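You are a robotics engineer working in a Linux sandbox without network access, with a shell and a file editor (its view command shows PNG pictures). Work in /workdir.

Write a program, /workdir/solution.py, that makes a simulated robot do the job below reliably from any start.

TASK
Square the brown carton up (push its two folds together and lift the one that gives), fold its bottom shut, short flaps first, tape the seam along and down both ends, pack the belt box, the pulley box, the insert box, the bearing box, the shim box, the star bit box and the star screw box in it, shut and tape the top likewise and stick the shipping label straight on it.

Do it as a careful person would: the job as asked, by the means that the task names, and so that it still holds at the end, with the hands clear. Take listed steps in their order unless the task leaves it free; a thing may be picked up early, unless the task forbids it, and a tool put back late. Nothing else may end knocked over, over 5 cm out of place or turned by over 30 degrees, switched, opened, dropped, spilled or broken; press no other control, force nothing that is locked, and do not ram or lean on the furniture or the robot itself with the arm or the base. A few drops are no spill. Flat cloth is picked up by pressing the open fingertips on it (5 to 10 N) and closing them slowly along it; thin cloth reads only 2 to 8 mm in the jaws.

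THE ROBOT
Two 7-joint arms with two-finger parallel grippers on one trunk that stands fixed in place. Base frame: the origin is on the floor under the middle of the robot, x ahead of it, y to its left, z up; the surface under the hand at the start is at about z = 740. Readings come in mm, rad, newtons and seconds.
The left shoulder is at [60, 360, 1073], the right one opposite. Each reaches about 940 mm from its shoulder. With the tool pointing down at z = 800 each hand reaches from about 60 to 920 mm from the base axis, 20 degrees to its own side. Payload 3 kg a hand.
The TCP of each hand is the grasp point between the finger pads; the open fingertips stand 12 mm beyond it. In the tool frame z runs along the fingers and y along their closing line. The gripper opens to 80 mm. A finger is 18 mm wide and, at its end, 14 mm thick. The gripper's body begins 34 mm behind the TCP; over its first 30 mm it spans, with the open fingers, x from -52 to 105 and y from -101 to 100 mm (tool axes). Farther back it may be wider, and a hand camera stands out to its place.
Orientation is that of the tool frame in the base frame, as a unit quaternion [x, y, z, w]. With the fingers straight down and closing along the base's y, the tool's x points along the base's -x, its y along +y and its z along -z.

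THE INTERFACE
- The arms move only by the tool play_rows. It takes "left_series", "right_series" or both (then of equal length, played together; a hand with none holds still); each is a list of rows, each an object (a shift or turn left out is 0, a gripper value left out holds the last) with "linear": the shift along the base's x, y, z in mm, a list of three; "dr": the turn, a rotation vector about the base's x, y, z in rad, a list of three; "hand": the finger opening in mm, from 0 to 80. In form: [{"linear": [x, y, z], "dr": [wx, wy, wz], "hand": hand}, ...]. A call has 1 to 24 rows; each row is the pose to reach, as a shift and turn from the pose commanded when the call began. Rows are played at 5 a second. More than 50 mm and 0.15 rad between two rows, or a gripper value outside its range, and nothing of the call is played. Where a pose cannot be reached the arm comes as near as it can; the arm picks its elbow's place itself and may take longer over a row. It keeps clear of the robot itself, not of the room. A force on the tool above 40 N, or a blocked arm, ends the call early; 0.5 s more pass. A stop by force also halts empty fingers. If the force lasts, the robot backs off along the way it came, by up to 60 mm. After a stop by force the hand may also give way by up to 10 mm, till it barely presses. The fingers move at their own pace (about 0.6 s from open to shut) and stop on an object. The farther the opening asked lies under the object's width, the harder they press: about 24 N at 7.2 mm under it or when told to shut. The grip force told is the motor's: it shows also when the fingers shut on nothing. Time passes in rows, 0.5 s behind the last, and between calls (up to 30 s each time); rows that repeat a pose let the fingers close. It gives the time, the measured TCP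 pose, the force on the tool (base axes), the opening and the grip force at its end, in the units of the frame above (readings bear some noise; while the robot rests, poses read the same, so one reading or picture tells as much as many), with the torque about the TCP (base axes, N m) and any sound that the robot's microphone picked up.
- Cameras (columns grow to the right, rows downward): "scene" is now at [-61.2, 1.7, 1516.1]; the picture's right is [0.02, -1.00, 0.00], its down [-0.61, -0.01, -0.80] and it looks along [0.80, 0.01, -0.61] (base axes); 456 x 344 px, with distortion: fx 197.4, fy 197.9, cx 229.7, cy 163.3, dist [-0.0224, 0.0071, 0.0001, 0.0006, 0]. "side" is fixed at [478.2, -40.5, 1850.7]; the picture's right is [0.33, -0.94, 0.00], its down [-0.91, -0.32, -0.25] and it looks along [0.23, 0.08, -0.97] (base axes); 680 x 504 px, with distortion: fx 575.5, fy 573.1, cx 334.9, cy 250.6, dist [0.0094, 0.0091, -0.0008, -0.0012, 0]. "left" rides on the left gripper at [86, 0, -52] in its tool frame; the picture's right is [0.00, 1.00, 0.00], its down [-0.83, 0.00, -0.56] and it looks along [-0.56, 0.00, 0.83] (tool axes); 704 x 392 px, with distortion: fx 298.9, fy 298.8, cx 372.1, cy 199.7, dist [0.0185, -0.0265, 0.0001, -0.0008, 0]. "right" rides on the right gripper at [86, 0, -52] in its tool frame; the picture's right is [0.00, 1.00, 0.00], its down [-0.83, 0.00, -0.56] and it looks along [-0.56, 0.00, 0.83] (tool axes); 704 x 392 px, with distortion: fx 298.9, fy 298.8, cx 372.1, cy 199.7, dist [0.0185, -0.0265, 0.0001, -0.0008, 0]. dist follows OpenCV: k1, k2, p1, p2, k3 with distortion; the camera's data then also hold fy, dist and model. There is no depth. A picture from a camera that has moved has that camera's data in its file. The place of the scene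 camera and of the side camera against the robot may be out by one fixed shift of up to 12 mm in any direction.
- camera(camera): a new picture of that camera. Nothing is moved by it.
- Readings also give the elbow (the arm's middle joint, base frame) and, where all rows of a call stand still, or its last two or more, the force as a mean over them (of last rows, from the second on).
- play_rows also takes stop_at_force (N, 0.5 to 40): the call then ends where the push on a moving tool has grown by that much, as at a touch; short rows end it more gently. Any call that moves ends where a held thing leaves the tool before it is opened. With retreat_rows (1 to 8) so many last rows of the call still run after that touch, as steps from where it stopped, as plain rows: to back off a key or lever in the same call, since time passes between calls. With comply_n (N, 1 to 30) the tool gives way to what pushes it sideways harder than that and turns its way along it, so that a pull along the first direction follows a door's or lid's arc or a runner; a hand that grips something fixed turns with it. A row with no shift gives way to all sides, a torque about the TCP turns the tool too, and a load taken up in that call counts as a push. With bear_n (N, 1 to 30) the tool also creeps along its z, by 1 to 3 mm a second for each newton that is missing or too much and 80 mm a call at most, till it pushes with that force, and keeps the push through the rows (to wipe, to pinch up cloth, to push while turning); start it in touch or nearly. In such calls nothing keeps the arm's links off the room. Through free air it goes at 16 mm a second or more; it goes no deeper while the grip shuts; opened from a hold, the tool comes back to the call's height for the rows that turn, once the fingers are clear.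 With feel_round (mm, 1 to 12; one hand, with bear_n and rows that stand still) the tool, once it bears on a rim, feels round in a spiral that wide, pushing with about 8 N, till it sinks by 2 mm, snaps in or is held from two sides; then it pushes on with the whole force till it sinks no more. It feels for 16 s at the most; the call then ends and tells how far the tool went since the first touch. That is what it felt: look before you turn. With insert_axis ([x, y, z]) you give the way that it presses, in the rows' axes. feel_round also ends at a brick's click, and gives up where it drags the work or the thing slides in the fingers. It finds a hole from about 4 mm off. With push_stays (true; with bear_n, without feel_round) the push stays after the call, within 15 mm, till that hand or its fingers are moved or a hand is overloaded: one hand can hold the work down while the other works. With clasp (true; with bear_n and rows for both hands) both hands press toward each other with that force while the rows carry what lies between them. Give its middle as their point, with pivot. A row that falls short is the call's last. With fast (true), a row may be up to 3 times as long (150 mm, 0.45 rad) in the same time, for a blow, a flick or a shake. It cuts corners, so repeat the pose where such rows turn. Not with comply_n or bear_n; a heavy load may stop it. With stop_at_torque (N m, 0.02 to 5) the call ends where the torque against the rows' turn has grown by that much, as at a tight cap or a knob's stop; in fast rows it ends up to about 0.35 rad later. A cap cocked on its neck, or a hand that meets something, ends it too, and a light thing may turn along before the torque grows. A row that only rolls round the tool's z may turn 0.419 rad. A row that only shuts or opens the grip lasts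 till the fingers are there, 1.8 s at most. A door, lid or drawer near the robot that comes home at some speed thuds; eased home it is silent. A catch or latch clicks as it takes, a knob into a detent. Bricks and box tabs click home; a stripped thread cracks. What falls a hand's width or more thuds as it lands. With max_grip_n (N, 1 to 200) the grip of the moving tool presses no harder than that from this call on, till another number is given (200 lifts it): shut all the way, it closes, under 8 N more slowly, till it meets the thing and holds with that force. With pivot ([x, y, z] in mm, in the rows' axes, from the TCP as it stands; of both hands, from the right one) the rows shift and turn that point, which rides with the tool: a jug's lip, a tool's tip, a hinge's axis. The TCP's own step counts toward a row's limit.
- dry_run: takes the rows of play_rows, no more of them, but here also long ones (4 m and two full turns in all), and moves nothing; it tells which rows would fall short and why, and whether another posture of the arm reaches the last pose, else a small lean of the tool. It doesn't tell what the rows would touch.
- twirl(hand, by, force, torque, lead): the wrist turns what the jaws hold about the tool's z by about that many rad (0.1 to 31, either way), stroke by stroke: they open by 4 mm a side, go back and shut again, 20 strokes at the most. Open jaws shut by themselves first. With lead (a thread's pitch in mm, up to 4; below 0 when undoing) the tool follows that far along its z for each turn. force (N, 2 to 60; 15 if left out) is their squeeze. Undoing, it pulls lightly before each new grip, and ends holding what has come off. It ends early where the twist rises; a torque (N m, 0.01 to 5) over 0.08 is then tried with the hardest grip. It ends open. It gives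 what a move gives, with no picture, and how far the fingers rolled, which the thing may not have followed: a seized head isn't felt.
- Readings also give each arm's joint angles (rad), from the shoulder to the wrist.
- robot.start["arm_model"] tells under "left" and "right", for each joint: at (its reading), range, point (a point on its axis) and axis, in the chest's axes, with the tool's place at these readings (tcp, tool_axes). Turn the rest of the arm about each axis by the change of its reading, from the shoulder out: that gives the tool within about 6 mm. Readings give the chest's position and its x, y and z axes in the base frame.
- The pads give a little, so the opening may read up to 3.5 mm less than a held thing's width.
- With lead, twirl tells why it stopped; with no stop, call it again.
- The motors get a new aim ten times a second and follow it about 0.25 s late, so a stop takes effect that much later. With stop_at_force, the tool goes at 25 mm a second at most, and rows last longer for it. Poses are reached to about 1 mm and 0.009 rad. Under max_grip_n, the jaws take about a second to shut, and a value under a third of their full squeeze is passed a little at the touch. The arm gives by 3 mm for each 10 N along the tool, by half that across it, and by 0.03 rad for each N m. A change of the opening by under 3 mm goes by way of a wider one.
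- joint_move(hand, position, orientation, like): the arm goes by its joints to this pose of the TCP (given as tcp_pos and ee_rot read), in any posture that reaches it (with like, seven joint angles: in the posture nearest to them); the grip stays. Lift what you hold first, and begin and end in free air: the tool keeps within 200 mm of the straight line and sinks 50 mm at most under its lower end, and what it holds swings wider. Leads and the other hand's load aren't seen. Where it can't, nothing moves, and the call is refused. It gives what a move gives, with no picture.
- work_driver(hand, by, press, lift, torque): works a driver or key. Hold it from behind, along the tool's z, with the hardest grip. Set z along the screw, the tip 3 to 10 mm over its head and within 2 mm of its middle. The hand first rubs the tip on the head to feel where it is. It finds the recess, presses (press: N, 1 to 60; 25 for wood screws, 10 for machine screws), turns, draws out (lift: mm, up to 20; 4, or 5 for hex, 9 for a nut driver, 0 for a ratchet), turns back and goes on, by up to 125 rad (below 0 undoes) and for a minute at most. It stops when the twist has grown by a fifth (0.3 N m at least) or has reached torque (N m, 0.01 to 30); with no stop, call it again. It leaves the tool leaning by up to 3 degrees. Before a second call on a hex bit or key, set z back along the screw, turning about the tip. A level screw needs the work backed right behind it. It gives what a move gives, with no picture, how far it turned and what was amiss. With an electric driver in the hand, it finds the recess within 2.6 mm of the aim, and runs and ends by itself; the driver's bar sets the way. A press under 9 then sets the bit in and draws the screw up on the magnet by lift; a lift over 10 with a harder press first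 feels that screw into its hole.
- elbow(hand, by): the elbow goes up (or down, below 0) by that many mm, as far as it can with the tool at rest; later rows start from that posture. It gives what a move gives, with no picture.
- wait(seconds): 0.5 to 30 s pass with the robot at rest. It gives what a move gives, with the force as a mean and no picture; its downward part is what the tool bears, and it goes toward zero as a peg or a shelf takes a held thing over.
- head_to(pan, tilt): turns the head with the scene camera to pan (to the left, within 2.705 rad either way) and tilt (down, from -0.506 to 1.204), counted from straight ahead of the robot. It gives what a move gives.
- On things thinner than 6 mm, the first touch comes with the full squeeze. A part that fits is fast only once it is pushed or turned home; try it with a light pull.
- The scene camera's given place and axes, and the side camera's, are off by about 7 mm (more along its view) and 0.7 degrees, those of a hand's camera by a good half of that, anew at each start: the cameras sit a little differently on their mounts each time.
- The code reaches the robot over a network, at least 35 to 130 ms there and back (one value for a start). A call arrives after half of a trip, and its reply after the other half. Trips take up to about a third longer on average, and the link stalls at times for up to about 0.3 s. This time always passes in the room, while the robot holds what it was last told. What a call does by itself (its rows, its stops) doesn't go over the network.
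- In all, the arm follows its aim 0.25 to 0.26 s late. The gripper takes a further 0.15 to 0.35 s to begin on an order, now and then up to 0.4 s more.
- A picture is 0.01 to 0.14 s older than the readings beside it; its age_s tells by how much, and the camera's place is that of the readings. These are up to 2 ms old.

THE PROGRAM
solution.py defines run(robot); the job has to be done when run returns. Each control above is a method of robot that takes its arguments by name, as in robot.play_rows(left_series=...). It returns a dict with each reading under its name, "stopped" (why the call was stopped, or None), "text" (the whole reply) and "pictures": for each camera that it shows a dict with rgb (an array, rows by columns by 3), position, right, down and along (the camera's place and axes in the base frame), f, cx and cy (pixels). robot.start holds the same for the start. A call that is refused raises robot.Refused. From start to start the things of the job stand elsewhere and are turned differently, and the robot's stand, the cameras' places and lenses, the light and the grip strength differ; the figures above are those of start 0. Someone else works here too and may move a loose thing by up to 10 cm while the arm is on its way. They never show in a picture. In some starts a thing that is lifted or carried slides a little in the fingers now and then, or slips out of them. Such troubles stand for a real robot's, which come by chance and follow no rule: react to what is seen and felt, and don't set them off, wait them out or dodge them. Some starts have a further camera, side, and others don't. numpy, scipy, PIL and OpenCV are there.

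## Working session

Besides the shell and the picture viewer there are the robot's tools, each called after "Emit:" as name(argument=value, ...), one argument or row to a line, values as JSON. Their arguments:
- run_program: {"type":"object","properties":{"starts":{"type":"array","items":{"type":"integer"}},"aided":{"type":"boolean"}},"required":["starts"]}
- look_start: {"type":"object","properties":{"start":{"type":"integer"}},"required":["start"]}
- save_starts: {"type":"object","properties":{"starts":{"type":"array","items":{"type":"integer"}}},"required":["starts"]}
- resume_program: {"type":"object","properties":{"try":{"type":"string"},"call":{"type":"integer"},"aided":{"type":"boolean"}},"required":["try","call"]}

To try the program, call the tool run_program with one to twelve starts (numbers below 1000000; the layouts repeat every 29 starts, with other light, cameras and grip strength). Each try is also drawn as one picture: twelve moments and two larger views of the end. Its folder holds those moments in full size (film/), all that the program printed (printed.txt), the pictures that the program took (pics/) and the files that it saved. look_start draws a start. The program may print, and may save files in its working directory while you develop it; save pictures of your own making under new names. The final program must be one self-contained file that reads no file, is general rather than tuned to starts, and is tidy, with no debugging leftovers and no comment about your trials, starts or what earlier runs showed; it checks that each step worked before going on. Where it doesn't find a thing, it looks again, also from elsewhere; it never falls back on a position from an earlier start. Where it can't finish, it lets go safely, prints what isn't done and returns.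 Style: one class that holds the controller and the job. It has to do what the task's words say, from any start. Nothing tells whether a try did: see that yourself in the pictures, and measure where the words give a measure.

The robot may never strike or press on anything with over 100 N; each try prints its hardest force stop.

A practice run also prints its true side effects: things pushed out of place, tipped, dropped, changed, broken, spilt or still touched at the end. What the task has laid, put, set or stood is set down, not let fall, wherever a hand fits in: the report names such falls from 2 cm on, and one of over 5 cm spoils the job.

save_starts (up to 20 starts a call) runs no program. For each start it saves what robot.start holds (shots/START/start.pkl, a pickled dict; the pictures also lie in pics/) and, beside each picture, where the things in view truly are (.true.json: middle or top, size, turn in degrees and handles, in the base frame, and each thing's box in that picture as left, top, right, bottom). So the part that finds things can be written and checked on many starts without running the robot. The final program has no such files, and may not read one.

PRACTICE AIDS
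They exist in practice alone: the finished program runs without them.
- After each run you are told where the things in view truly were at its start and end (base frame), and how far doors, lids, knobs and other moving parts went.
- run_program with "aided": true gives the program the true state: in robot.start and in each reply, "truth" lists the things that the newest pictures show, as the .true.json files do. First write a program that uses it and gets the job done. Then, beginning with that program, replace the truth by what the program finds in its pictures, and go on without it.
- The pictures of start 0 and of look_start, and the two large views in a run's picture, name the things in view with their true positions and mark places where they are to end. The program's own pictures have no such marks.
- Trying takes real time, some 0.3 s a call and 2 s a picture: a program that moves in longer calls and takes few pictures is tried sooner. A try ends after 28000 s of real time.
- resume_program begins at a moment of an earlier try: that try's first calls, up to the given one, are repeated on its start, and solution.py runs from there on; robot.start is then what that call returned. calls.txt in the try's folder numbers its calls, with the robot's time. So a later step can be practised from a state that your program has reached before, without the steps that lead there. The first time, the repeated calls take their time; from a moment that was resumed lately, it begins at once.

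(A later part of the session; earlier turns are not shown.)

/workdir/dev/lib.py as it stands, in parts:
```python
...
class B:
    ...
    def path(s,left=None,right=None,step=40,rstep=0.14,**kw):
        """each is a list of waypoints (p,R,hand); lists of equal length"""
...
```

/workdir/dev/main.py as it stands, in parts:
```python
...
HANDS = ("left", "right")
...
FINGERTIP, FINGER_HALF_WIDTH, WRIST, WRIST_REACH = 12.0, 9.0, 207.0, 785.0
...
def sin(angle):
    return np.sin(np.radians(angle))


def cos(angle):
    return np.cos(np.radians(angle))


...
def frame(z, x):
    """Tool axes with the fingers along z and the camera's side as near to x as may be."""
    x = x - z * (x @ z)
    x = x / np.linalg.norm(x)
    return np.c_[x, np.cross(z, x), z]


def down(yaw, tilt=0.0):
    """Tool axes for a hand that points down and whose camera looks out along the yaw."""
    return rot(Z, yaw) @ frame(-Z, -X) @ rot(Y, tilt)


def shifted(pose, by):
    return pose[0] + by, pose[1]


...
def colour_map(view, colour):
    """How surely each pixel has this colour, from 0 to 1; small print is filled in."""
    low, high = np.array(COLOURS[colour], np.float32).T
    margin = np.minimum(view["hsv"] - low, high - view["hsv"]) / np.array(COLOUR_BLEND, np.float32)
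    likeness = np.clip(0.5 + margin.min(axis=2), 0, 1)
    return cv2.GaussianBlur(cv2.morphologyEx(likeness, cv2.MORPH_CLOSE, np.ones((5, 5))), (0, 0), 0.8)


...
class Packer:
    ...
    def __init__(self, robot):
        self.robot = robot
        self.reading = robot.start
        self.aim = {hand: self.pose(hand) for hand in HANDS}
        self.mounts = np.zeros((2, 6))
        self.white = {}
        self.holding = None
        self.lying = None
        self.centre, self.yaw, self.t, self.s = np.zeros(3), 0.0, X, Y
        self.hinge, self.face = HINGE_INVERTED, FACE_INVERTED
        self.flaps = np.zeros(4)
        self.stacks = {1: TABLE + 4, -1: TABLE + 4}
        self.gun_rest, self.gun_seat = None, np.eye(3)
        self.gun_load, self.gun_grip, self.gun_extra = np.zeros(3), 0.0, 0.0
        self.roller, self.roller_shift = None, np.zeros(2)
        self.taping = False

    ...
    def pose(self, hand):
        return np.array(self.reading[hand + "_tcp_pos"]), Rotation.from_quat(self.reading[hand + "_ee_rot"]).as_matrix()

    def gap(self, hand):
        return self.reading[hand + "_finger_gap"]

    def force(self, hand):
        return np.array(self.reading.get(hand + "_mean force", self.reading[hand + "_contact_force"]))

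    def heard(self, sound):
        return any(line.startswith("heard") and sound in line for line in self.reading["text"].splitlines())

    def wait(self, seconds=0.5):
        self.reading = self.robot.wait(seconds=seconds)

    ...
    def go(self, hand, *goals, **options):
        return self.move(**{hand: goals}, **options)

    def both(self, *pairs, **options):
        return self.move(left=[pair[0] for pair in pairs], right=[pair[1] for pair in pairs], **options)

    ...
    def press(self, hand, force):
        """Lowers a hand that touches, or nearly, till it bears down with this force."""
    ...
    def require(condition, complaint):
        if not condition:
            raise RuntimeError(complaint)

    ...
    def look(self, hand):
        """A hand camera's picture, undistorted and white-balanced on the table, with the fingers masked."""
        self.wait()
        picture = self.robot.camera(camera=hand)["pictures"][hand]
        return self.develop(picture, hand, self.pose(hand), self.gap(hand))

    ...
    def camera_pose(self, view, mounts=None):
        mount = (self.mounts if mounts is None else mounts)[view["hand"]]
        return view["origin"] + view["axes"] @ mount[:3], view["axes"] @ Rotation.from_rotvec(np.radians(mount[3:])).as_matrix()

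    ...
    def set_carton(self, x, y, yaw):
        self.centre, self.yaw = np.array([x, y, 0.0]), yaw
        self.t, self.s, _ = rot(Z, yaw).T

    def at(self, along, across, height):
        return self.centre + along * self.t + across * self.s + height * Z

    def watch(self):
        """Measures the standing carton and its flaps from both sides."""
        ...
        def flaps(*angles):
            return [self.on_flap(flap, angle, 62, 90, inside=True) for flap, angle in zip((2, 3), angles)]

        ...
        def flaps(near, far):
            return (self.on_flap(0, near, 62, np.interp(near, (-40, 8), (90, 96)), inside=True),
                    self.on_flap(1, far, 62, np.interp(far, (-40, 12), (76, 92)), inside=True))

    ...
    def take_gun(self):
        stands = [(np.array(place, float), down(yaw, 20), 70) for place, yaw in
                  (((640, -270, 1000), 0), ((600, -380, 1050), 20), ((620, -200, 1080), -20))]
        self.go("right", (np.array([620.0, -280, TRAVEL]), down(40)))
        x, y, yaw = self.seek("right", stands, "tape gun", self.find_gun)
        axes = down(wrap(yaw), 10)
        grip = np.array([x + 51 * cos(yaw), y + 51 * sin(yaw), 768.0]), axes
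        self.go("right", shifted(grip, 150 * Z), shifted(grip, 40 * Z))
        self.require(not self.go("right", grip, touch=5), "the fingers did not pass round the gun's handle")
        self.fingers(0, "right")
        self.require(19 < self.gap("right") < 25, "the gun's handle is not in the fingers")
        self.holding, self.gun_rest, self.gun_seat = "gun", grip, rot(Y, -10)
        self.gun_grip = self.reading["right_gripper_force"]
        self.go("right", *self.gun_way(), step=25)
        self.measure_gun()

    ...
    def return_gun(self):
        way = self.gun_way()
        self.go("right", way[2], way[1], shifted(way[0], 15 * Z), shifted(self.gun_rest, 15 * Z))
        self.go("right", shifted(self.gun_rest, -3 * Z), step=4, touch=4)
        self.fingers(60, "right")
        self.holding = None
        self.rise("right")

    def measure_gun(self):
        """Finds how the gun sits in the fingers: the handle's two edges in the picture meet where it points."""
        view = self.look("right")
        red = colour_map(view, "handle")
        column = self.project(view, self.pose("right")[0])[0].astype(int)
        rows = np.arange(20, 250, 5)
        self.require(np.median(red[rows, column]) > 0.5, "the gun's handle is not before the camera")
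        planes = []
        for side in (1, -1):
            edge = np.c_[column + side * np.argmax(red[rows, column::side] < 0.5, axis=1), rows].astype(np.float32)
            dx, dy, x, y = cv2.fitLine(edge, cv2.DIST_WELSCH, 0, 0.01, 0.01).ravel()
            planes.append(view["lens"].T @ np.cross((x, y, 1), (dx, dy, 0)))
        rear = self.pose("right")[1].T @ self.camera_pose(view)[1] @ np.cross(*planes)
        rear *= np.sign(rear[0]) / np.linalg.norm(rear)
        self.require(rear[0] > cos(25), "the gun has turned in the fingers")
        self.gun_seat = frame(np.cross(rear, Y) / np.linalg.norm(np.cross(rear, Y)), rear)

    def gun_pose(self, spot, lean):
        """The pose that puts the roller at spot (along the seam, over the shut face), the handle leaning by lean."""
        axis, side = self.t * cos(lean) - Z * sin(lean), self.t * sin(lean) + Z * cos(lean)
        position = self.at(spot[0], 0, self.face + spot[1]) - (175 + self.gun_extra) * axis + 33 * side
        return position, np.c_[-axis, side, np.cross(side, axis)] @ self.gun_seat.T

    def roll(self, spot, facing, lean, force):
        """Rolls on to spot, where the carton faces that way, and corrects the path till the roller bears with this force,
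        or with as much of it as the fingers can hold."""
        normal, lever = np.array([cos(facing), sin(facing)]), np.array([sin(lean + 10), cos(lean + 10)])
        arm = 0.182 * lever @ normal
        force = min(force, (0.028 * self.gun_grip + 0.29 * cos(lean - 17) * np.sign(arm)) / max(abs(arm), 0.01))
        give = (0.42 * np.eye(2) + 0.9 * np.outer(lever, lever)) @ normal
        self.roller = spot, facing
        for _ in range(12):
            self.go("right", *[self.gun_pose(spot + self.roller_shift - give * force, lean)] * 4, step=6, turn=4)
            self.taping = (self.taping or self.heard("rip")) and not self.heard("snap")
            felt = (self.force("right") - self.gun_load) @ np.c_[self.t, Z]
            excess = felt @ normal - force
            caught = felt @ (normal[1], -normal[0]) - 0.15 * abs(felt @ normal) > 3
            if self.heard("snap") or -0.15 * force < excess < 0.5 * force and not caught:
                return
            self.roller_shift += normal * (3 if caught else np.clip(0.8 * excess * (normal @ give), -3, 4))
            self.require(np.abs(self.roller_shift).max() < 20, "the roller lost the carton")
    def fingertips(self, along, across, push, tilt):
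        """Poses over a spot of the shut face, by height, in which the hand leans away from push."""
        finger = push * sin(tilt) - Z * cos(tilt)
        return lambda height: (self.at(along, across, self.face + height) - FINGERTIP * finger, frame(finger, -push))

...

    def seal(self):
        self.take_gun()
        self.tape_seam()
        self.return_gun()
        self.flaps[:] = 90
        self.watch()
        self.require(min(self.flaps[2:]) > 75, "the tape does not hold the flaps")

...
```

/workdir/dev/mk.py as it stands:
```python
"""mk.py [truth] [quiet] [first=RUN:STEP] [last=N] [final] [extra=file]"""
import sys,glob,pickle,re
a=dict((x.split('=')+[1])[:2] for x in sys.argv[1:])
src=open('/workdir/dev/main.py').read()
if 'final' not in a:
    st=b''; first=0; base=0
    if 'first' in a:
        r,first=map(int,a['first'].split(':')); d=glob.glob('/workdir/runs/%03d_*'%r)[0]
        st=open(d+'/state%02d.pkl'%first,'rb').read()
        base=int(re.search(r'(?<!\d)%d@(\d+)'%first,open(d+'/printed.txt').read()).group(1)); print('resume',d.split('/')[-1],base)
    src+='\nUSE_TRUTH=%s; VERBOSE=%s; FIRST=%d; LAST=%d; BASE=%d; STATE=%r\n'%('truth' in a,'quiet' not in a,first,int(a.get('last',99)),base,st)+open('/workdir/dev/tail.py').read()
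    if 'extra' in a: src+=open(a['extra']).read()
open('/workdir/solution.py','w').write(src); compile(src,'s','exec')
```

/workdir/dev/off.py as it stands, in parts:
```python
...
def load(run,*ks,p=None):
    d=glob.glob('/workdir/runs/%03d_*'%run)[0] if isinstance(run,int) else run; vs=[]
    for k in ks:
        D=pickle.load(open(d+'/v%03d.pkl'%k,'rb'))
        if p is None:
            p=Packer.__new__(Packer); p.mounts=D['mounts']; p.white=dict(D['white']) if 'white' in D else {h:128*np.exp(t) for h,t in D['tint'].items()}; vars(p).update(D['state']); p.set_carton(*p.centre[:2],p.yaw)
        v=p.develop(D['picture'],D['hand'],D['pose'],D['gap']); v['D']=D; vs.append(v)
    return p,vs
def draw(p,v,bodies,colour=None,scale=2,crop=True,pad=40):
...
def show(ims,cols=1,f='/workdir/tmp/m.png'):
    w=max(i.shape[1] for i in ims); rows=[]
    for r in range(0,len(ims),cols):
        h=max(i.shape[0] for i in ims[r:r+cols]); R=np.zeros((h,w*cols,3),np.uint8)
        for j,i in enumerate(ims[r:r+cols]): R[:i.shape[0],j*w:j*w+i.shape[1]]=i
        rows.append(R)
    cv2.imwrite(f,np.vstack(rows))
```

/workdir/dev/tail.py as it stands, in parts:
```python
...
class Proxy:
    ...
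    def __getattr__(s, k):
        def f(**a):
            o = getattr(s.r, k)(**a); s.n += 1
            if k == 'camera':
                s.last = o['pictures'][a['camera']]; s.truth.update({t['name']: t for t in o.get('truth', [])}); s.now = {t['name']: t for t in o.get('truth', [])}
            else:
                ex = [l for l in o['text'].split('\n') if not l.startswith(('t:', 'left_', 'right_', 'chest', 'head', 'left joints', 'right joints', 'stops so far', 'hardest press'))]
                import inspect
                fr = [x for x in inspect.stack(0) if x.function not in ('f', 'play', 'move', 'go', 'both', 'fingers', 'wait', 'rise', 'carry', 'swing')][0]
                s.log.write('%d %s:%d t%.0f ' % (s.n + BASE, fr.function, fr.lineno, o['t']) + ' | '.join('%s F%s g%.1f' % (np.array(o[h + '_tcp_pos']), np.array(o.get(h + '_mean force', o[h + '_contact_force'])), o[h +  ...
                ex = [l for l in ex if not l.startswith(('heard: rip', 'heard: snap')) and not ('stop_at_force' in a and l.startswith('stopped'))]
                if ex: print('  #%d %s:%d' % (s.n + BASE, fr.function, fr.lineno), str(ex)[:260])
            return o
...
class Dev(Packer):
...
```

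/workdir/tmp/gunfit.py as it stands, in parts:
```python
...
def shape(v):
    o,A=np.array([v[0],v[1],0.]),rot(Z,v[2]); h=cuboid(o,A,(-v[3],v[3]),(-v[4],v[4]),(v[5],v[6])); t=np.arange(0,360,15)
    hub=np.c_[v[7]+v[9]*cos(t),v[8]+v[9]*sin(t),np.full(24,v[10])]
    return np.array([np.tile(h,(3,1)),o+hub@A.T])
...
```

View /workdir/tmp/m.png

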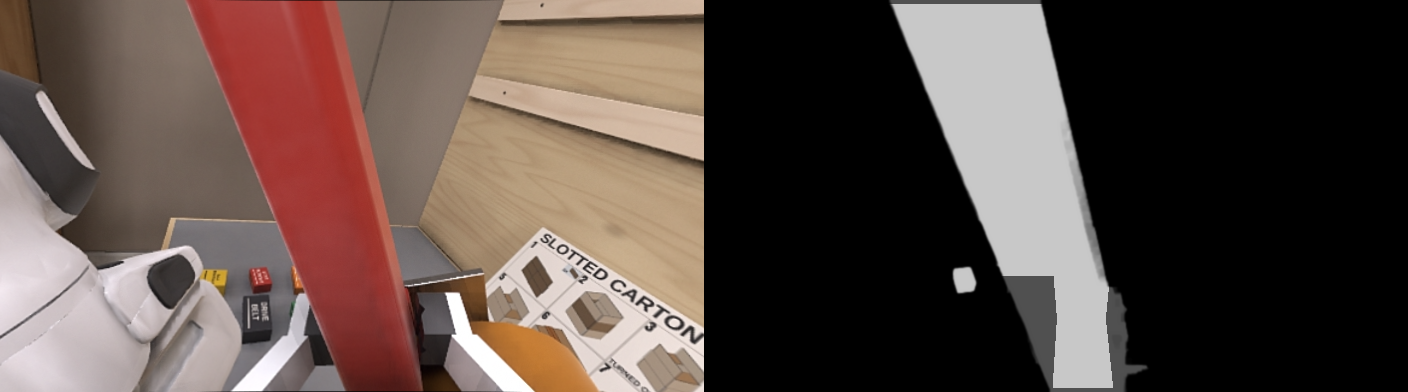

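```bash
cd /workdir; cat > dev/x1.py <<'E'
def gq(s,tag,pose,n=5):
    s.go('right',*[pose]*n,step=6,turn=4); o=s.reading; A=np.c_[s.t,s.s,Z]; R=s.pose('right')[1]@s.gun_seat
    F=(s.force('right')-s.gun_load)@A
    print(tag,'F',F,'Tz %.2f'%(np.array(o['right_torque'])@R)[2],'g%.1f'%o['right_finger_gap'],[l[7:] for l in o['text'].split('\n') if 'heard' in l] or '')
    return F
def seal(s):
    s.take_gun()
    side = s.fingertips(0, 64, -s.s, 35)
    seam = s.fingertips(-20, 0, s.t, 30)
    s.go("left", (*seam(105), 70), seam(55)); s.go("left", seam(12), (*seam(9), 30), seam(0), step=6); s.press("left", 15)
    s.gun_extra=4
    s.go("right", s.gun_pose((100, 60), 80), s.gun_pose((100, 18), 80))
    s.measure_gun(); s.wait(2); s.gun_load=s.force('right')
    z=14.
    while z>5:
        F=gq(s,'z%.1f'%z,s.gun_pose((100,z),80),8)
        if s.heard('rip'): break
        z-=0.25 if F[2]>1.2 else 0.7
    z0=z+0.42*F[2]
    gq(s,'hi',s.gun_pose((100,z0-4),80)); gq(s,'hi',s.gun_pose((75,z0-4),80))
    s.go("left", seam(30), shifted(seam(55), 100 * s.s - 40 * s.t), (*shifted(side(50), 56 * s.s), 80), side(20))
    s.go("left", side(-1), step=5); s.press("left", 15)
    u=75
    for f,du in ((3,30),(2,30),(1,30),(-8,30),(9,30)):
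        F=gq(s,(u,f),s.gun_pose((u,z0-0.42*f),80),8)
        if f>0: z0+=0.42*(F[2]-f)
        u-=du; gq(s,(u,f),s.gun_pose((u,z0-0.42*f),80),8)
    for L in (95,110,120,126,132,138,144,150):
        gq(s,L,s.gun_pose((u,z0-2),L),3)
        if s.heard('snap'): break
    s.go("right", shifted(s.aim['right'],60*Z),step=6); s.go("left", shifted(s.aim["left"], (0, 40, 60)), shifted(s.aim["left"], (0, 80, 160)))
    s.return_gun(); s.flaps[:]=90; s.watch()
Dev.seal=seal
E
python3 dev/mk.py first=60:4 last=4 extra=dev/x1.py
```

```text
resume 060_start7 126
```

Emit:
resume_program(
  try="060_start7",
  call=126,
)

```text
start 7: the program ran to its end; ended at 388 s after 63 calls; force stops 1, the hardest at 44 N; side effects: none; picture: runs/067_start7/film.png
truly, at the start (base frame, mm): brown carton middle [725.0, 130.0, 742.0], turned -90.0 degrees; belt box middle [710.0, 320.0, 754.0], turned -92.0 degrees; brown carton inside top [680.0, 130.0, 823.0], turned -90.0 degrees; pulley box middle [800.0, 310.0, 755.0], turned -86.0 degrees; insert box middle [625.0, 315.0, 751.0], turned -87.0 degrees; bearing box middle [640.0, 415.0, 754.0], turned -95.0 degrees; shim box middle [885.0, 340.0, 750.0], turned -88.0 degrees; star bit box middle [805.0, 415.0, 750.0], turned -94.0 degrees; star screw box middle [725.0, 420.0, 751.0], turned -84.0 degrees; shipping label middle [845.0, -380.0, 815.0], turned -90.0 degrees; brown carton back bottom flap middle [634.0, -30.0, 751.0], turned to 0.0 degrees (shut 90.0, open 0.0); brown carton back wall middle [725.0, -30.0, 751.0], turned to 178.0 degrees (shut 90.0, open 0.0); red tape gun middle [744.0, -241.0, 769.0], turned 2.0 degrees; brown carton back top flap middle [816.0, -30.0, 751.0], turned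 to 0.0 degrees (shut 90.0, open 0.0); brown carton front bottom flap middle [634.0, 130.0, 742.0], turned to 0.0 degrees (shut 90.0, open 0.0); brown carton left bottom flap middle [638.0, 160.0, 748.0], turned to 0.0 degrees (shut 90.0, open 0.0)
truly, at the end (base frame, mm): brown carton middle [615.0, -84.0, 871.0], turned -23.0 degrees; belt box middle [710.0, 320.0, 754.0], turned -92.0 degrees; brown carton inside top [648.0, -9.0, 916.0], turned -23.0 degrees; pulley box middle [800.0, 310.0, 755.0], turned -86.0 degrees; insert box middle [625.0, 315.0, 751.0], turned -87.0 degrees; bearing box middle [640.0, 415.0, 754.0], turned -95.0 degrees; shim box middle [885.0, 340.0, 750.0], turned -88.0 degrees; star bit box middle [805.0, 415.0, 750.0], turned -94.0 degrees; star screw box middle [725.0, 420.0, 751.0], turned -84.0 degrees; shipping label middle [845.0, -380.0, 815.0], turned -90.0 degrees; brown carton back bottom flap middle [670.0, 26.0, 922.0], turned to 90.1 degrees (shut 90.0, open 0.0); brown carton left bottom flap middle [585.0, 16.0, 918.0], turned to 89.8 degrees (shut 90.0, open 0.0); brown carton right bottom flap middle [717.0, -37.0, 918.0], turned to 89.8 degrees (shut 90.0, open 0.0); brown carton front bottom flap middle [631.0, -47.0, 922.0], turned to 90.1 degrees (shut 90.0, open 0.0); brown carton back wall middle [686.0, 63.0, 871.0], turned to 92.4 degrees (shut 90.0, open 0.0); brown carton left wall middle [548.0, 34.0, 871.0], turned to 87.6 degrees (shut 90.0, open 0.0)
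truly, parts that move: brown carton back bottom flap turns from 90 (shut) to 0 (open) degrees: 0 at the start, 0 to 90.3 on the way, 90.1 at the end; brown carton back wall turns from 90 (shut) to 0 (open) degrees: 178 at the start, 92.3 to 178 on the way, 92.4 at the end; brown carton back top flap turns from 90 (shut) to 0 (open) degrees: 0 at the start, 0 to 0 on the way, 0 at the end; brown carton front bottom flap turns from 90 (shut) to 0 (open) degrees: 0 at the start, 0 to 90.3 on the way, 90.1 at the end; brown carton left bottom flap turns from 90 (shut) to 0 (open) degrees: 0 at the start, 0 to 90 on the way, 89.8 at the end; brown carton right bottom flap turns from 90 (shut) to 0 (open) degrees: 88.8 at the start, 88.8 to 90 on the way, 89.8 at the end; brown carton right wall turns from 90 (shut) to 0 (open) degrees: 87.7 at the start, 87.7 to 87.7 on the way, 87.7 at the end; brown carton front top flap turns from 90 (shut) to 0 (open) degrees: -0.2 at the start, -0.2 to -0.2 on the way, -0.2 at the end
4@126
  red tape gun v23 [ 655.7 -260.8    1.9] 
  seat droop -1.0 twist 0.2 
  seat droop 0.2 twist 0.2 
z14.0 F [ 0.2  0.4 -0. ] Tz 0.10 g21.8 
z13.3 F [ 0.1 -0.3  0.1] Tz 0.14 g21.8 
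z12.6 F [0.4 0.4 1.4] Tz 0.10 g21.8 
z12.4 F [0.3 0.1 1.8] Tz 0.13 g21.8 
z12.1 F [ 0.3 -0.   2.6] Tz 0.13 g21.8 
z11.9 F [0.4 0.1 2.7] Tz 0.11 g21.8 
z11.6 F [0.3 0.2 2.7] Tz 0.06 g21.8 
z11.4 F [0.4 0.3 3. ] Tz 0.03 g21.8 
z11.1 F [ 0.5 -0.3  2.9] Tz 0.03 g21.8 
z10.9 F [ 0.6 -0.3  2.8] Tz 0.08 g21.8 
z10.6 F [0.3 0.6 6.1] Tz 0.09 g21.8 ['rip']
hi F [0.5 0.3 8.8] Tz 0.07 g21.8 
hi F [ 0.8 -0.2  6.8] Tz 0.06 g21.8 ['rip']
(75, 3) F [0.2 0.1 0.8] Tz 0.15 g21.8 
(45, 3) F [ 0.3 -0.4  3.1] Tz 0.10 g21.8 ['rip']
(45, 2) F [ 0.2 -0.2  2.8] Tz 0.07 g21.8 
(15, 2) F [ 0.5 -0.2  5.6] Tz 0.11 g21.8 ['rip']
(15, 1) F [ 0.5 -0.2  3.6] Tz 0.02 g21.8 
(-15, 1) F [ 0.3 -0.3 -0. ] Tz 0.13 g21.8 
(-15, -8) F [ 0.1  0.1 -0.1] Tz 0.13 g21.8 
(-45, -8) F [0.1 0.2 0.1] Tz 0.13 g21.8 
(-45, 9) F [0.3 0.2 7.3] Tz 0.09 g21.8 ['snap, rip']
(-75, 9) F [0.7 0.2 7.3] Tz 0.02 g21.8 ['rip']
95 F [ 0.9 -0.1  6.4] Tz 0.26 g21.8 ['rip']
110 F [ 0.9 -0.   5.7] Tz 0.45 g21.8 
120 F [ 0.8 -0.1  4.8] Tz 0.44 g21.8 
126 F [0.  0.1 4.4] Tz 0.50 g21.8 
132 F [-0.1 -1.1 12.4] Tz 0.15 g21.8 
138 F [ 4.9 -2.3 36.2] Tz 0.45 g21.8 
  #182 gq:1116 ['stopped in row 4 (right hand): the force on the tool passed its limit at 44 N (the readings are from after the stop); the commanded pose is now the measured one']
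FAIL the bottom's tape RuntimeError('stopped in row 4 (right hand): the force on the tool passed its limit at 44 N (the readings are from after the stop); the commanded pose is now the measured one') [('seal', 1143), ('gq', 1116), ('go', 249), ('move', 226), ('play', 243)] #182
Stopped because stopped in row 4 (right hand): the force on the tool passed its limit at 44 N (the readings are from after the stop); the commanded pose is now the measured one. Not done: the bottom's tape.
5@189
```

```bash
cd /workdir; cat > dev/x3.py <<'E'
def only(s):
    s.aim={h:s.pose(h) for h in HANDS}
    s.flaps[:]=90; s.watch()
    s.both(((s.at(-150,0,s.face+130),down(s.yaw,0),80),(s.at(150,-150,s.face+200),down(s.yaw+135),80)))
    s.look('left')
    s.both(((s.at(-50,200,s.face+200),down(s.yaw-45,0),80),(s.at(150,-30,s.face+100),down(s.yaw+165,10),80)))
    s.look('right')
Dev.seal=only
E
python3 dev/mk.py first=60:4 last=4 extra=dev/x3.py
```

```text
resume 060_start7 126
```

Emit:
resume_program(
  try="067_start7",
  call=189,
)

```text
start 7: the program ran to its end; ended at 401 s after 11 calls; force stops 1, the hardest at 44 N; side effects: none; picture: runs/068_start7/film.png
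truly, at the start (base frame, mm): brown carton middle [725.0, 130.0, 742.0], turned -90.0 degrees; belt box middle [710.0, 320.0, 754.0], turned -92.0 degrees; brown carton inside top [680.0, 130.0, 823.0], turned -90.0 degrees; pulley box middle [800.0, 310.0, 755.0], turned -86.0 degrees; insert box middle [625.0, 315.0, 751.0], turned -87.0 degrees; bearing box middle [640.0, 415.0, 754.0], turned -95.0 degrees; shim box middle [885.0, 340.0, 750.0], turned -88.0 degrees; star bit box middle [805.0, 415.0, 750.0], turned -94.0 degrees; star screw box middle [725.0, 420.0, 751.0], turned -84.0 degrees; shipping label middle [845.0, -380.0, 815.0], turned -90.0 degrees; brown carton back bottom flap middle [634.0, -30.0, 751.0], turned to 0.0 degrees (shut 90.0, open 0.0); brown carton back wall middle [725.0, -30.0, 751.0], turned to 178.0 degrees (shut 90.0, open 0.0); red tape gun middle [744.0, -241.0, 769.0], turned 2.0 degrees; brown carton back top flap middle [816.0, -30.0, 751.0], turned to 0.0 degrees (shut 90.0, open 0.0); brown carton front bottom flap middle [634.0, 130.0, 742.0], turned to 0.0 degrees (shut 90.0, open 0.0); brown carton left bottom flap middle [638.0, 160.0, 748.0], turned to 0.0 degrees (shut 90.0, open 0.0)
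truly, at the end (base frame, mm): brown carton middle [615.0, -84.0, 871.0], turned -23.0 degrees; belt box middle [710.0, 320.0, 754.0], turned -92.0 degrees; brown carton inside top [648.0, -9.0, 916.0], turned -23.0 degrees; pulley box middle [800.0, 310.0, 755.0], turned -86.0 degrees; insert box middle [625.0, 315.0, 751.0], turned -87.0 degrees; bearing box middle [640.0, 415.0, 754.0], turned -95.0 degrees; shim box middle [885.0, 340.0, 750.0], turned -88.0 degrees; star bit box middle [805.0, 415.0, 750.0], turned -94.0 degrees; star screw box middle [725.0, 420.0, 751.0], turned -84.0 degrees; shipping label middle [845.0, -380.0, 815.0], turned -90.0 degrees; brown carton right bottom flap middle [717.0, -37.0, 918.0], turned to 89.8 degrees (shut 90.0, open 0.0); brown carton right wall middle [753.0, -55.0, 871.0], turned to 87.6 degrees (shut 90.0, open 0.0); brown carton front bottom flap middle [631.0, -47.0, 922.0], turned to 90.1 degrees (shut 90.0, open 0.0); brown carton back bottom flap middle [670.0, 26.0, 922.0], turned to 90.1 degrees (shut 90.0, open 0.0); brown carton back wall middle [686.0, 63.0, 871.0], turned to 92.4 degrees (shut 90.0, open 0.0); brown carton right top flap middle [753.0, -55.0, 784.0], turned to -0.0 degrees (shut 90.0, open 0.0)
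truly, parts that move: brown carton back bottom flap turns from 90 (shut) to 0 (open) degrees: 0 at the start, 0 to 90.3 on the way, 90.1 at the end; brown carton back wall turns from 90 (shut) to 0 (open) degrees: 178 at the start, 92.3 to 178 on the way, 92.4 at the end; brown carton back top flap turns from 90 (shut) to 0 (open) degrees: 0 at the start, 0 to 0 on the way, 0 at the end; brown carton front bottom flap turns from 90 (shut) to 0 (open) degrees: 0 at the start, 0 to 90.3 on the way, 90.1 at the end; brown carton left bottom flap turns from 90 (shut) to 0 (open) degrees: 0 at the start, 0 to 90 on the way, 89.8 at the end; brown carton right bottom flap turns from 90 (shut) to 0 (open) degrees: 88.8 at the start, 88.8 to 90 on the way, 89.8 at the end; brown carton right wall turns from 90 (shut) to 0 (open) degrees: 87.7 at the start, 87.6 to 87.7 on the way, 87.6 at the end; brown carton front top flap turns from 90 (shut) to 0 (open) degrees: -0.2 at the start, -0.2 to -0.2 on the way, -0.2 at the end
4@126
  stand v24 [650.3 -10.4 -23.3] [ 89.  122.  113.8 111.1]  m0.91
The carton is packed, taped and labelled.
5@137
```

```bash
cd /workdir; python3 - <<'E'
import sys; sys.path.insert(0,'dev')
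from off import *
p,vs=load(68,23,25,26)
p.set_carton(650.3,-10.4,-23.3)
def marks(p): return np.array([[p.at(u,-26,p.face),p.at(u,26,p.face),p.at(u,26.1,p.face)] for u in (100,75,45,15,-15,-45,-75)])
show([draw(p,vs[0],marks(p),None,2,False),np.hstack([draw(p,v,None,None,1,False) for v in vs[1:]])])
E
```

```text
(no output)
```

View /workdir/tmp/m.png

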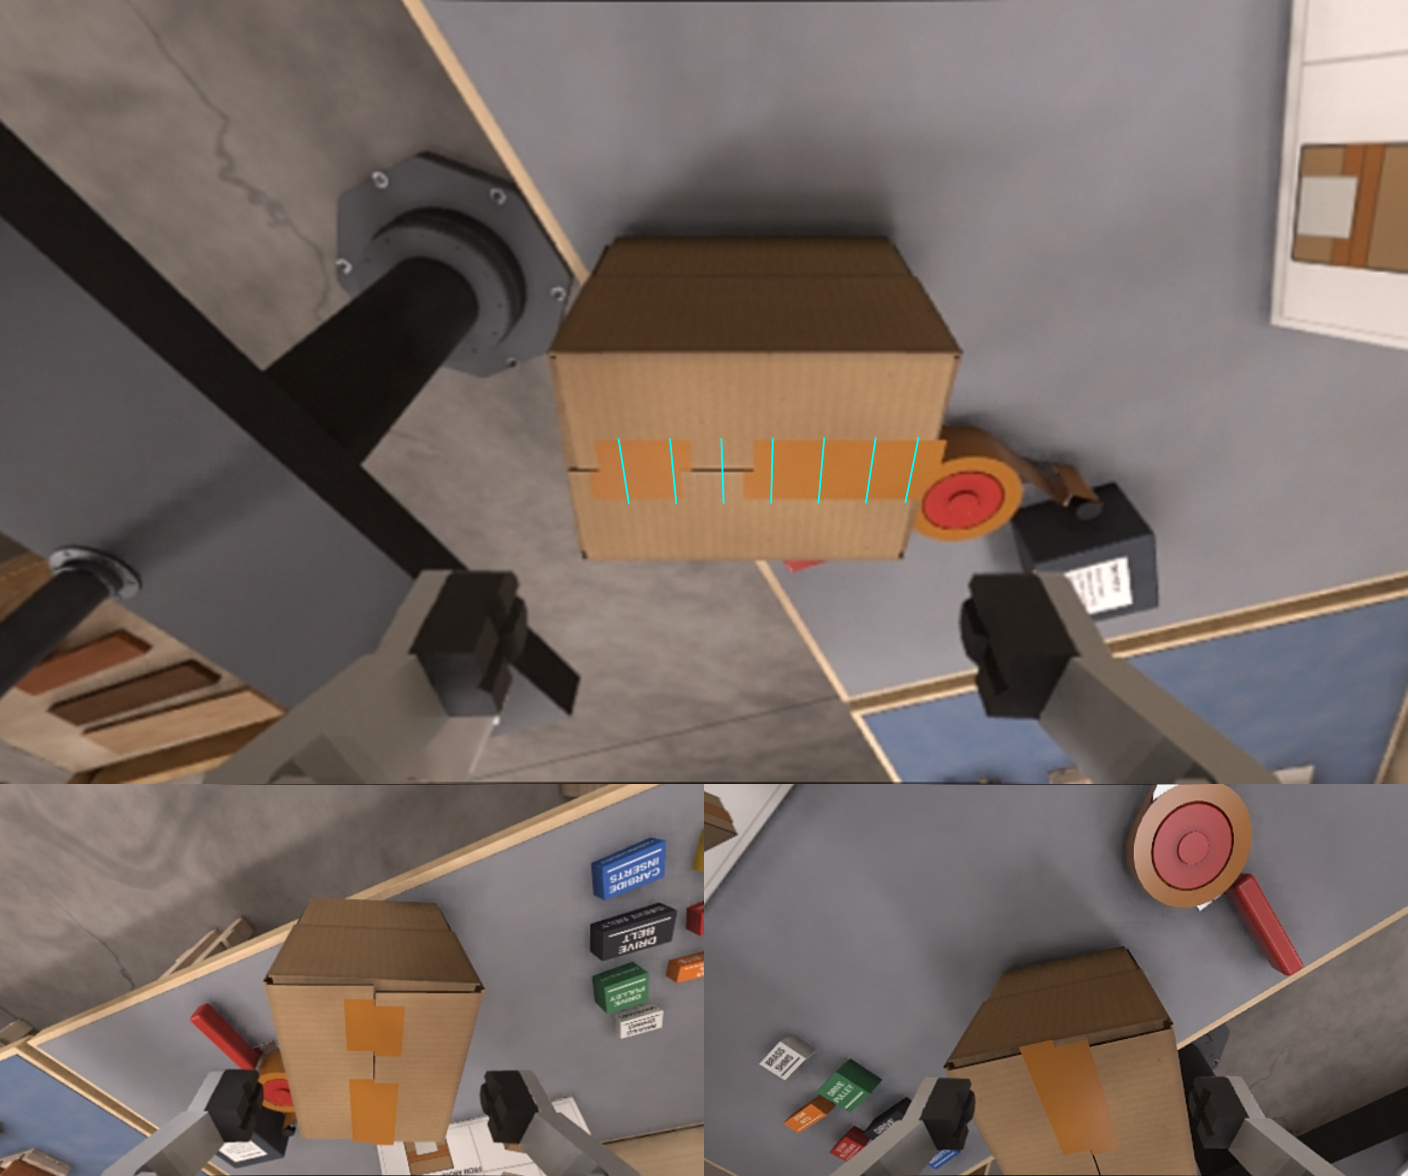

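```bash
cd /workdir; cat > dev/x1.py <<'E'
def gq(s,tag,pose,n=8):
    s.go('right',*[pose]*n,step=6,turn=4); o=s.reading; A=np.c_[s.t,s.s,Z]; R=s.pose('right')[1]@s.gun_seat
    F=(s.force('right')-s.gun_load)@A; T=(np.array(o['right_torque'])@R)[2]
    return F,T,o['right_finger_gap'],[l[7:] for l in o['text'].split('\n') if 'heard' in l] or ''
def seal(s):
    s.take_gun()
    seam = s.fingertips(-20, 0, s.t, 30)
    s.go("left", (*seam(105), 70), seam(55)); s.go("left", seam(12), (*seam(9), 30), seam(0), step=6); s.press("left", 15)
    s.gun_extra=4
    s.go("right", s.gun_pose((165, 45), 86), s.gun_pose((142, -44), 86))
    s.measure_gun(); s.wait(3); s.gun_load=s.force('right')
    for z,Ls in ((-44,(100,90,82,74,66)),(-36,(90,80,70,62,54)),(-28,(80,70,60,52,44)),(-15,(70,50,35))):
        for L in Ls:
            u=134
            while u>118:
                F,T,g,h=gq(s,u,s.gun_pose((u,z),L),3)
                dT=T-0.286*cos(L-17)
                if dT<-0.17 or F[0]>2.2: break
                u-=1.5
            F,T,g,h=gq(s,u,s.gun_pose((u,z),L),10)
            print(z,L,'u %.1f u0 %.1f'%(u,u+F[0]*(0.42+0.9*sin(L+10)**2)),F,'lever %.3f'%(-(T-0.286*cos(L-17))/F[0]),h)
            s.go('right',s.gun_pose((138,z),L))
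Dev.seal=seal
E
python3 dev/mk.py first=60:4 last=4 extra=dev/x1.py
```

```text
resume 060_start7 126
```

Emit:
resume_program(
  try="060_start7",
  call=126,
)

```text
start 7: the program ran to its end; ended at 473 s after 128 calls; force stops 1, the hardest at 50 N; side effects: none; picture: runs/069_start7/film.png
truly, at the start (base frame, mm): brown carton middle [725.0, 130.0, 742.0], turned -90.0 degrees; belt box middle [710.0, 320.0, 754.0], turned -92.0 degrees; brown carton inside top [680.0, 130.0, 823.0], turned -90.0 degrees; pulley box middle [800.0, 310.0, 755.0], turned -86.0 degrees; insert box middle [625.0, 315.0, 751.0], turned -87.0 degrees; bearing box middle [640.0, 415.0, 754.0], turned -95.0 degrees; shim box middle [885.0, 340.0, 750.0], turned -88.0 degrees; star bit box middle [805.0, 415.0, 750.0], turned -94.0 degrees; star screw box middle [725.0, 420.0, 751.0], turned -84.0 degrees; shipping label middle [845.0, -380.0, 815.0], turned -90.0 degrees; brown carton back bottom flap middle [634.0, -30.0, 751.0], turned to 0.0 degrees (shut 90.0, open 0.0); brown carton back wall middle [725.0, -30.0, 751.0], turned to 178.0 degrees (shut 90.0, open 0.0); red tape gun middle [744.0, -241.0, 769.0], turned 2.0 degrees; brown carton back top flap middle [816.0, -30.0, 751.0], turned to 0.0 degrees (shut 90.0, open 0.0); brown carton front bottom flap middle [634.0, 130.0, 742.0], turned to 0.0 degrees (shut 90.0, open 0.0); brown carton left bottom flap middle [638.0, 160.0, 748.0], turned to 0.0 degrees (shut 90.0, open 0.0)
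truly, at the end (base frame, mm): brown carton middle [597.0, -80.0, 871.0], turned -24.0 degrees; belt box middle [710.0, 320.0, 754.0], turned -92.0 degrees; brown carton inside top [631.0, -6.0, 916.0], turned -24.0 degrees; pulley box middle [800.0, 310.0, 755.0], turned -86.0 degrees; insert box middle [625.0, 315.0, 751.0], turned -87.0 degrees; bearing box middle [640.0, 415.0, 754.0], turned -95.0 degrees; shim box middle [885.0, 340.0, 750.0], turned -88.0 degrees; star bit box middle [805.0, 415.0, 750.0], turned -94.0 degrees; star screw box middle [725.0, 420.0, 751.0], turned -84.0 degrees; shipping label middle [845.0, -380.0, 815.0], turned -90.0 degrees; brown carton front bottom flap middle [610.0, -51.0, 947.0], turned to 52.8 degrees (shut 90.0, open 0.0); brown carton back bottom flap middle [656.0, 37.0, 947.0], turned to 52.7 degrees (shut 90.0, open 0.0); brown carton left bottom flap middle [568.0, 21.0, 919.0], turned to 88.7 degrees (shut 90.0, open 0.0); brown carton right bottom flap middle [699.0, -35.0, 919.0], turned to 88.7 degrees (shut 90.0, open 0.0); brown carton left wall middle [532.0, 39.0, 871.0], turned to 88.0 degrees (shut 90.0, open 0.0); brown carton back wall middle [670.0, 66.0, 871.0], turned to 92.0 degrees (shut 90.0, open 0.0)
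truly, parts that move: brown carton back bottom flap turns from 90 (shut) to 0 (open) degrees: 0 at the start, 0 to 90.3 on the way, 52.7 at the end; brown carton back wall turns from 90 (shut) to 0 (open) degrees: 178 at the start, 92 to 178 on the way, 92 at the end; brown carton back top flap turns from 90 (shut) to 0 (open) degrees: 0 at the start, 0 to 0 on the way, 0 at the end; brown carton front bottom flap turns from 90 (shut) to 0 (open) degrees: 0 at the start, 0 to 90.3 on the way, 52.8 at the end; brown carton left bottom flap turns from 90 (shut) to 0 (open) degrees: 0 at the start, 0 to 90 on the way, 88.7 at the end; brown carton right bottom flap turns from 90 (shut) to 0 (open) degrees: 88.8 at the start, 88.7 to 90 on the way, 88.7 at the end; brown carton right wall turns from 90 (shut) to 0 (open) degrees: 87.7 at the start, 87.7 to 87.7 on the way, 87.7 at the end; brown carton front top flap turns from 90 (shut) to 0 (open) degrees: -0.2 at the start, -0.2 to -0.2 on the way, -0.2 at the end
4@126
  red tape gun v23 [ 655.7 -260.8    1.9] 
  seat droop -0.8 twist 0.1 
  seat droop -0.1 twist 0.0 
-44 100 u 126.5 u0 128.3 [ 1.5 -0.  -0.2] lever 0.170 
-44 90 u 126.5 u0 128.7 [ 1.7 -0.   0.2] lever 0.173 
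-44 82 u 128.0 u0 129.1 [ 0.8 -0.  -0.3] lever 0.158 
-44 74 u 128.0 u0 130.3 [ 1.7 -0.   0.1] lever 0.122 
-44 66 u 134.0 u0 136.4 [ 1.9 -0.1  0.7] lever 0.132 
-36 90 u 126.5 u0 129.2 [ 2.1 -0.1 -0.1] lever 0.197 
-36 80 u 128.0 u0 130.8 [ 2.1 -0.1 -0.3] lever 0.152 
-36 70 u 129.5 u0 132.3 [ 2.2 -0.3  0.6] lever 0.152 
-36 62 u 134.0 u0 137.3 [ 2.7 -0.3  0.4] lever 0.144 
-36 54 u 134.0 u0 139.8 [ 5.1 -0.2  1.1] lever 0.141 
-28 80 u 126.5 u0 130.0 [2.6 0.  0.1] lever 0.177 
-28 70 u 128.0 u0 130.5 [ 2.  -0.4  0.8] lever 0.170 
-28 60 u 131.0 u0 134.0 [2.5 0.1 0.7] lever 0.168 
-28 52 u 134.0 u0 137.5 [3.1 0.5 1.1] lever 0.153 
-28 44 u 134.0 u0 152.5 [18.4  1.8 23.1] lever -0.026 
-15 70 u 128.0 u0 129.4 [ 1.1 -0.  -0.3] lever 0.127 
-15 50 u 129.5 u0 131.2 [ 1.5 -0.4  0.5] lever 0.168 
  #247 gq:1116 ['stopped in row 8 (right hand): the force on the tool passed its limit at 50 N (the readings are from after the stop) (hand on the other arm); the commanded pose is now the measured one']
FAIL the bottom's tape RuntimeError('stopped in row 8 (right hand): the force on the tool passed its limit at 50 N (the readings are from after the stop) (hand on the other arm); the commanded pose is now the measured one') [('seal', 1130), ('gq', 1116), ('go', 249), ('move', 226), ('play', 243)] #247
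Stopped because stopped in row 8 (right hand): the force on the tool passed its limit at 50 N (the readings are from after the stop) (hand on the other arm); the commanded pose is now the measured one. Not done: the bottom's tape.
5@254
```

```bash
cd /workdir; python3 - <<'E'
s=open('dev/main.py').read()
old=s[s.index("    def measure_gun(self):"):s.index("    def seal(self):")]
new='''    def measure_gun(self):
        """Finds how the gun sits in the fingers: the handle's two edges in the picture meet where it points."""
        view = self.look("right")
        mask = cv2.morphologyEx((colour_map(view, "handle") > 0.5).astype(np.uint8), cv2.MORPH_OPEN, np.ones((15, 15)))
        _, labels, stats, _ = cv2.connectedComponentsWithStats(mask[20:250])
        self.require(len(stats) > 1 and stats[1:, cv2.CC_STAT_AREA].max() > 10000, "the gun's handle is not before the camera")
        handle = labels == 1 + np.argmax(stats[1:, cv2.CC_STAT_AREA])
        planes = []
        for columns in (np.argmax(handle, axis=1), handle.shape[1] - 1 - np.argmax(handle[:, ::-1], axis=1)):
            edge = np.c_[columns, np.arange(20, 250)].astype(np.float32)
            dx, dy, x, y = cv2.fitLine(edge, cv2.DIST_WELSCH, 0, 0.01, 0.01).ravel()
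            planes.append(view["lens"].T @ np.cross((x, y, 1), (dx, dy, 0)))
        rear = self.pose("right")[1].T @ self.camera_pose(view)[1] @ np.cross(*planes)
        rear *= np.sign(rear[0]) / np.linalg.norm(rear)
        self.require(rear[0] > cos(25), "the gun has turned in the fingers")
        self.gun_seat = frame(np.cross(rear, Y) / np.linalg.norm(np.cross(rear, Y)), rear)

    def gun_pose(self, spot, lean):
        """The pose that puts the roller's axle at spot (along the seam, over the shut face), the handle leaning by lean."""
        axis, side = self.t * cos(lean) - Z * sin(lean), self.t * sin(lean) + Z * cos(lean)
        position = self.at(spot[0], 0, self.face + spot[1]) - self.gun_length * axis + 35 * side
        return position, np.c_[-axis, side, np.cross(side, axis)] @ self.gun_seat.T

    def lead_roller(self, *stages):
        """Leads the roller through stages of (spot, lean), notes whether tape is running, and gives the force on it."""
        poses = [self.gun_pose(*stage) for stage in stages]
        for first in range(len(poses)):
            self.go("right", *poses[first:first + 1] * (4 if first == len(poses) - 1 else 1), step=6, turn=4)
            self.taping = (self.taping or self.heard("rip")) and (self.heard("snap, rip") or not self.heard("snap"))
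        return (self.force("right") - self.gun_load) @ np.c_[self.t, Z]

    def roll(self, spot, facing, force):
        """Rolls on to spot, where the carton faces that way, and corrects the path till the roller bears with this force.

        The gun points at the carton, so that the force does not prise the fingers open."""
        normal, ahead = np.array([cos(facing), sin(facing)]), np.array([-sin(facing), cos(facing)])
        self.roller = spot, facing
        for _ in range(10):
            felt = self.lead_roller((spot + self.roller_shift - 0.42 * force * normal, 170 - facing))
            excess = felt @ normal - force
            if felt @ normal > 3 and facing % 90:
                self.roller_shift -= ahead * np.clip(7 * (felt @ ahead) / (felt @ normal), -3, 3)
            if -0.25 * force < excess < 0.6 * force:
                return
            self.roller_shift += normal * np.clip(0.4 * excess, -3, 4)
            self.require(np.abs(self.roller_shift).max() < 15, "the roller lost the carton")

    def fingertips(self, along, across, push, tilt):
        """Poses over a spot of the shut face, by height, in which the hand leans away from push."""
        finger = push * sin(tilt) - Z * cos(tilt)
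        return lambda height: (self.at(along, across, self.face + height) - FINGERTIP * finger, frame(finger, -push))

    def start_tape(self):
        """Presses the tape's end on the far wall and rolls it up over the edge."""
        self.go("right", self.gun_pose((165, 45), 86), self.gun_pose((142, -37), 77))
        self.measure_gun()
        self.wait(2)
        self.gun_load, self.roller = self.force("right"), ((126, -37), 0)
        along, seated = 134.0, self.gap("right")
        while not self.taping and along > 100 and self.gap("right") < seated + 3:
            along -= 1.5
            self.require(self.lead_roller(((along, -37), 77))[0] < 12, "the gun met something at the far end")
        self.lead_roller(*[((along - inward, height), lean) for inward, height, lean in
                           ((1, -28, 69), (2, -18, 62), (3, -3, 60), (5, 7, 62), (10, 14, 70), (17, 15, 80))])
        self.require(self.taping, "the tape did not stick to the far end")
        return along - 17

    def tape_seam(self):
        """Draws tape up the far end, along the seam and down the near end while the left hand keeps the flaps flat."""
        seam = self.fingertips(-20, 0, self.t, 30)
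        self.go("left", (*seam(105), 70), seam(55))
        self.go("left", seam(12), (*seam(9), 30), seam(0), step=6)
        self.press("left", 15)
        self.gun_length, self.roller_shift = 179.0, np.zeros(2)
        edge = self.start_tape()
        for along in (edge, edge - 20, 55):
            self.roll((along, 13), 90, 10)
        self.measure_gun()
        self.roll((55, 13), 90, 10)

        side = self.fingertips(0, 64, -self.s, 35)
        self.go("left", seam(30), shifted(seam(55), 100 * self.s - 40 * self.t), (*shifted(side(50), 56 * self.s), 80), side(20))
        self.go("left", side(-1), step=5)
        self.press("left", 15)
        for along in (10, -40, -80, -102):
            self.roll((along, 13), 90, 11)
        self.gun_length, self.roller_shift = self.gun_length + self.roller_shift[1], np.zeros(2)
        for facing in (105, 125, 145, 165):
            self.roll((-110.5 + 15 * cos(facing), -2 + 15 * sin(facing)), facing, 6.5)
        self.roller_shift[1] = 0
        for height in (-10, -26, -42):
            self.roll((-125.5, height), 180, 8)
        self.require(self.taping, "the tape parted on the way")
        self.cut_tape()

    def cut_tape(self):
        """Tips the blade into the tape where the roller stands, and takes both hands off the carton."""
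        spot, facing = self.roller
        spot, normal = spot + self.roller_shift, np.array([cos(facing), sin(facing)])
        for tip in (20, 35, 43, 49, 55, 61) if facing == 180 else ():
            if self.taping:
                self.lead_roller((spot - 2 * normal, tip))
        self.go("right", shifted(self.aim["right"], 70 * np.c_[self.t, Z] @ normal), step=6)
        self.go("left", shifted(self.aim["left"], (0, 40, 60)), shifted(self.aim["left"], (0, 80, 160)))
        self.go("right", self.gun_pose((spot[0] + 60 * normal[0], 110), 80))
        self.roller, self.taping = None, False

'''
s=s.replace(old,new)
s=s.replace('''        self.gun_grip = self.reading["right_gripper_force"]
''','')
s=s.replace("self.gun_load, self.gun_grip, self.gun_extra = np.zeros(3), 0.0, 0.0","self.gun_load, self.gun_length = np.zeros(3), 179.0")
open('dev/main.py','w').write(s)
t=open('dev/tail.py').read()
t=t.replace("'carry', 'swing')","'carry', 'swing', 'lead_roller')")
open('dev/tail.py','w').write(t)
E
cat > dev/x2.py <<'E'
_seal=Dev.seal
def seal(s):
    _seal(s)
    s.both(((s.at(-150,0,s.face+100),down(s.yaw,0),80),(s.at(150,-150,s.face+200),down(s.yaw+135),80)))
    s.look('left')
    s.both(((s.at(-50,200,s.face+200),down(s.yaw-45,0),80),(s.at(150,-30,s.face+100),down(s.yaw+165,10),80)))
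    s.look('right')
Dev.seal=seal
E
python3 dev/mk.py first=60:4 last=4 extra=dev/x2.py
```

```text
resume 060_start7 126
```

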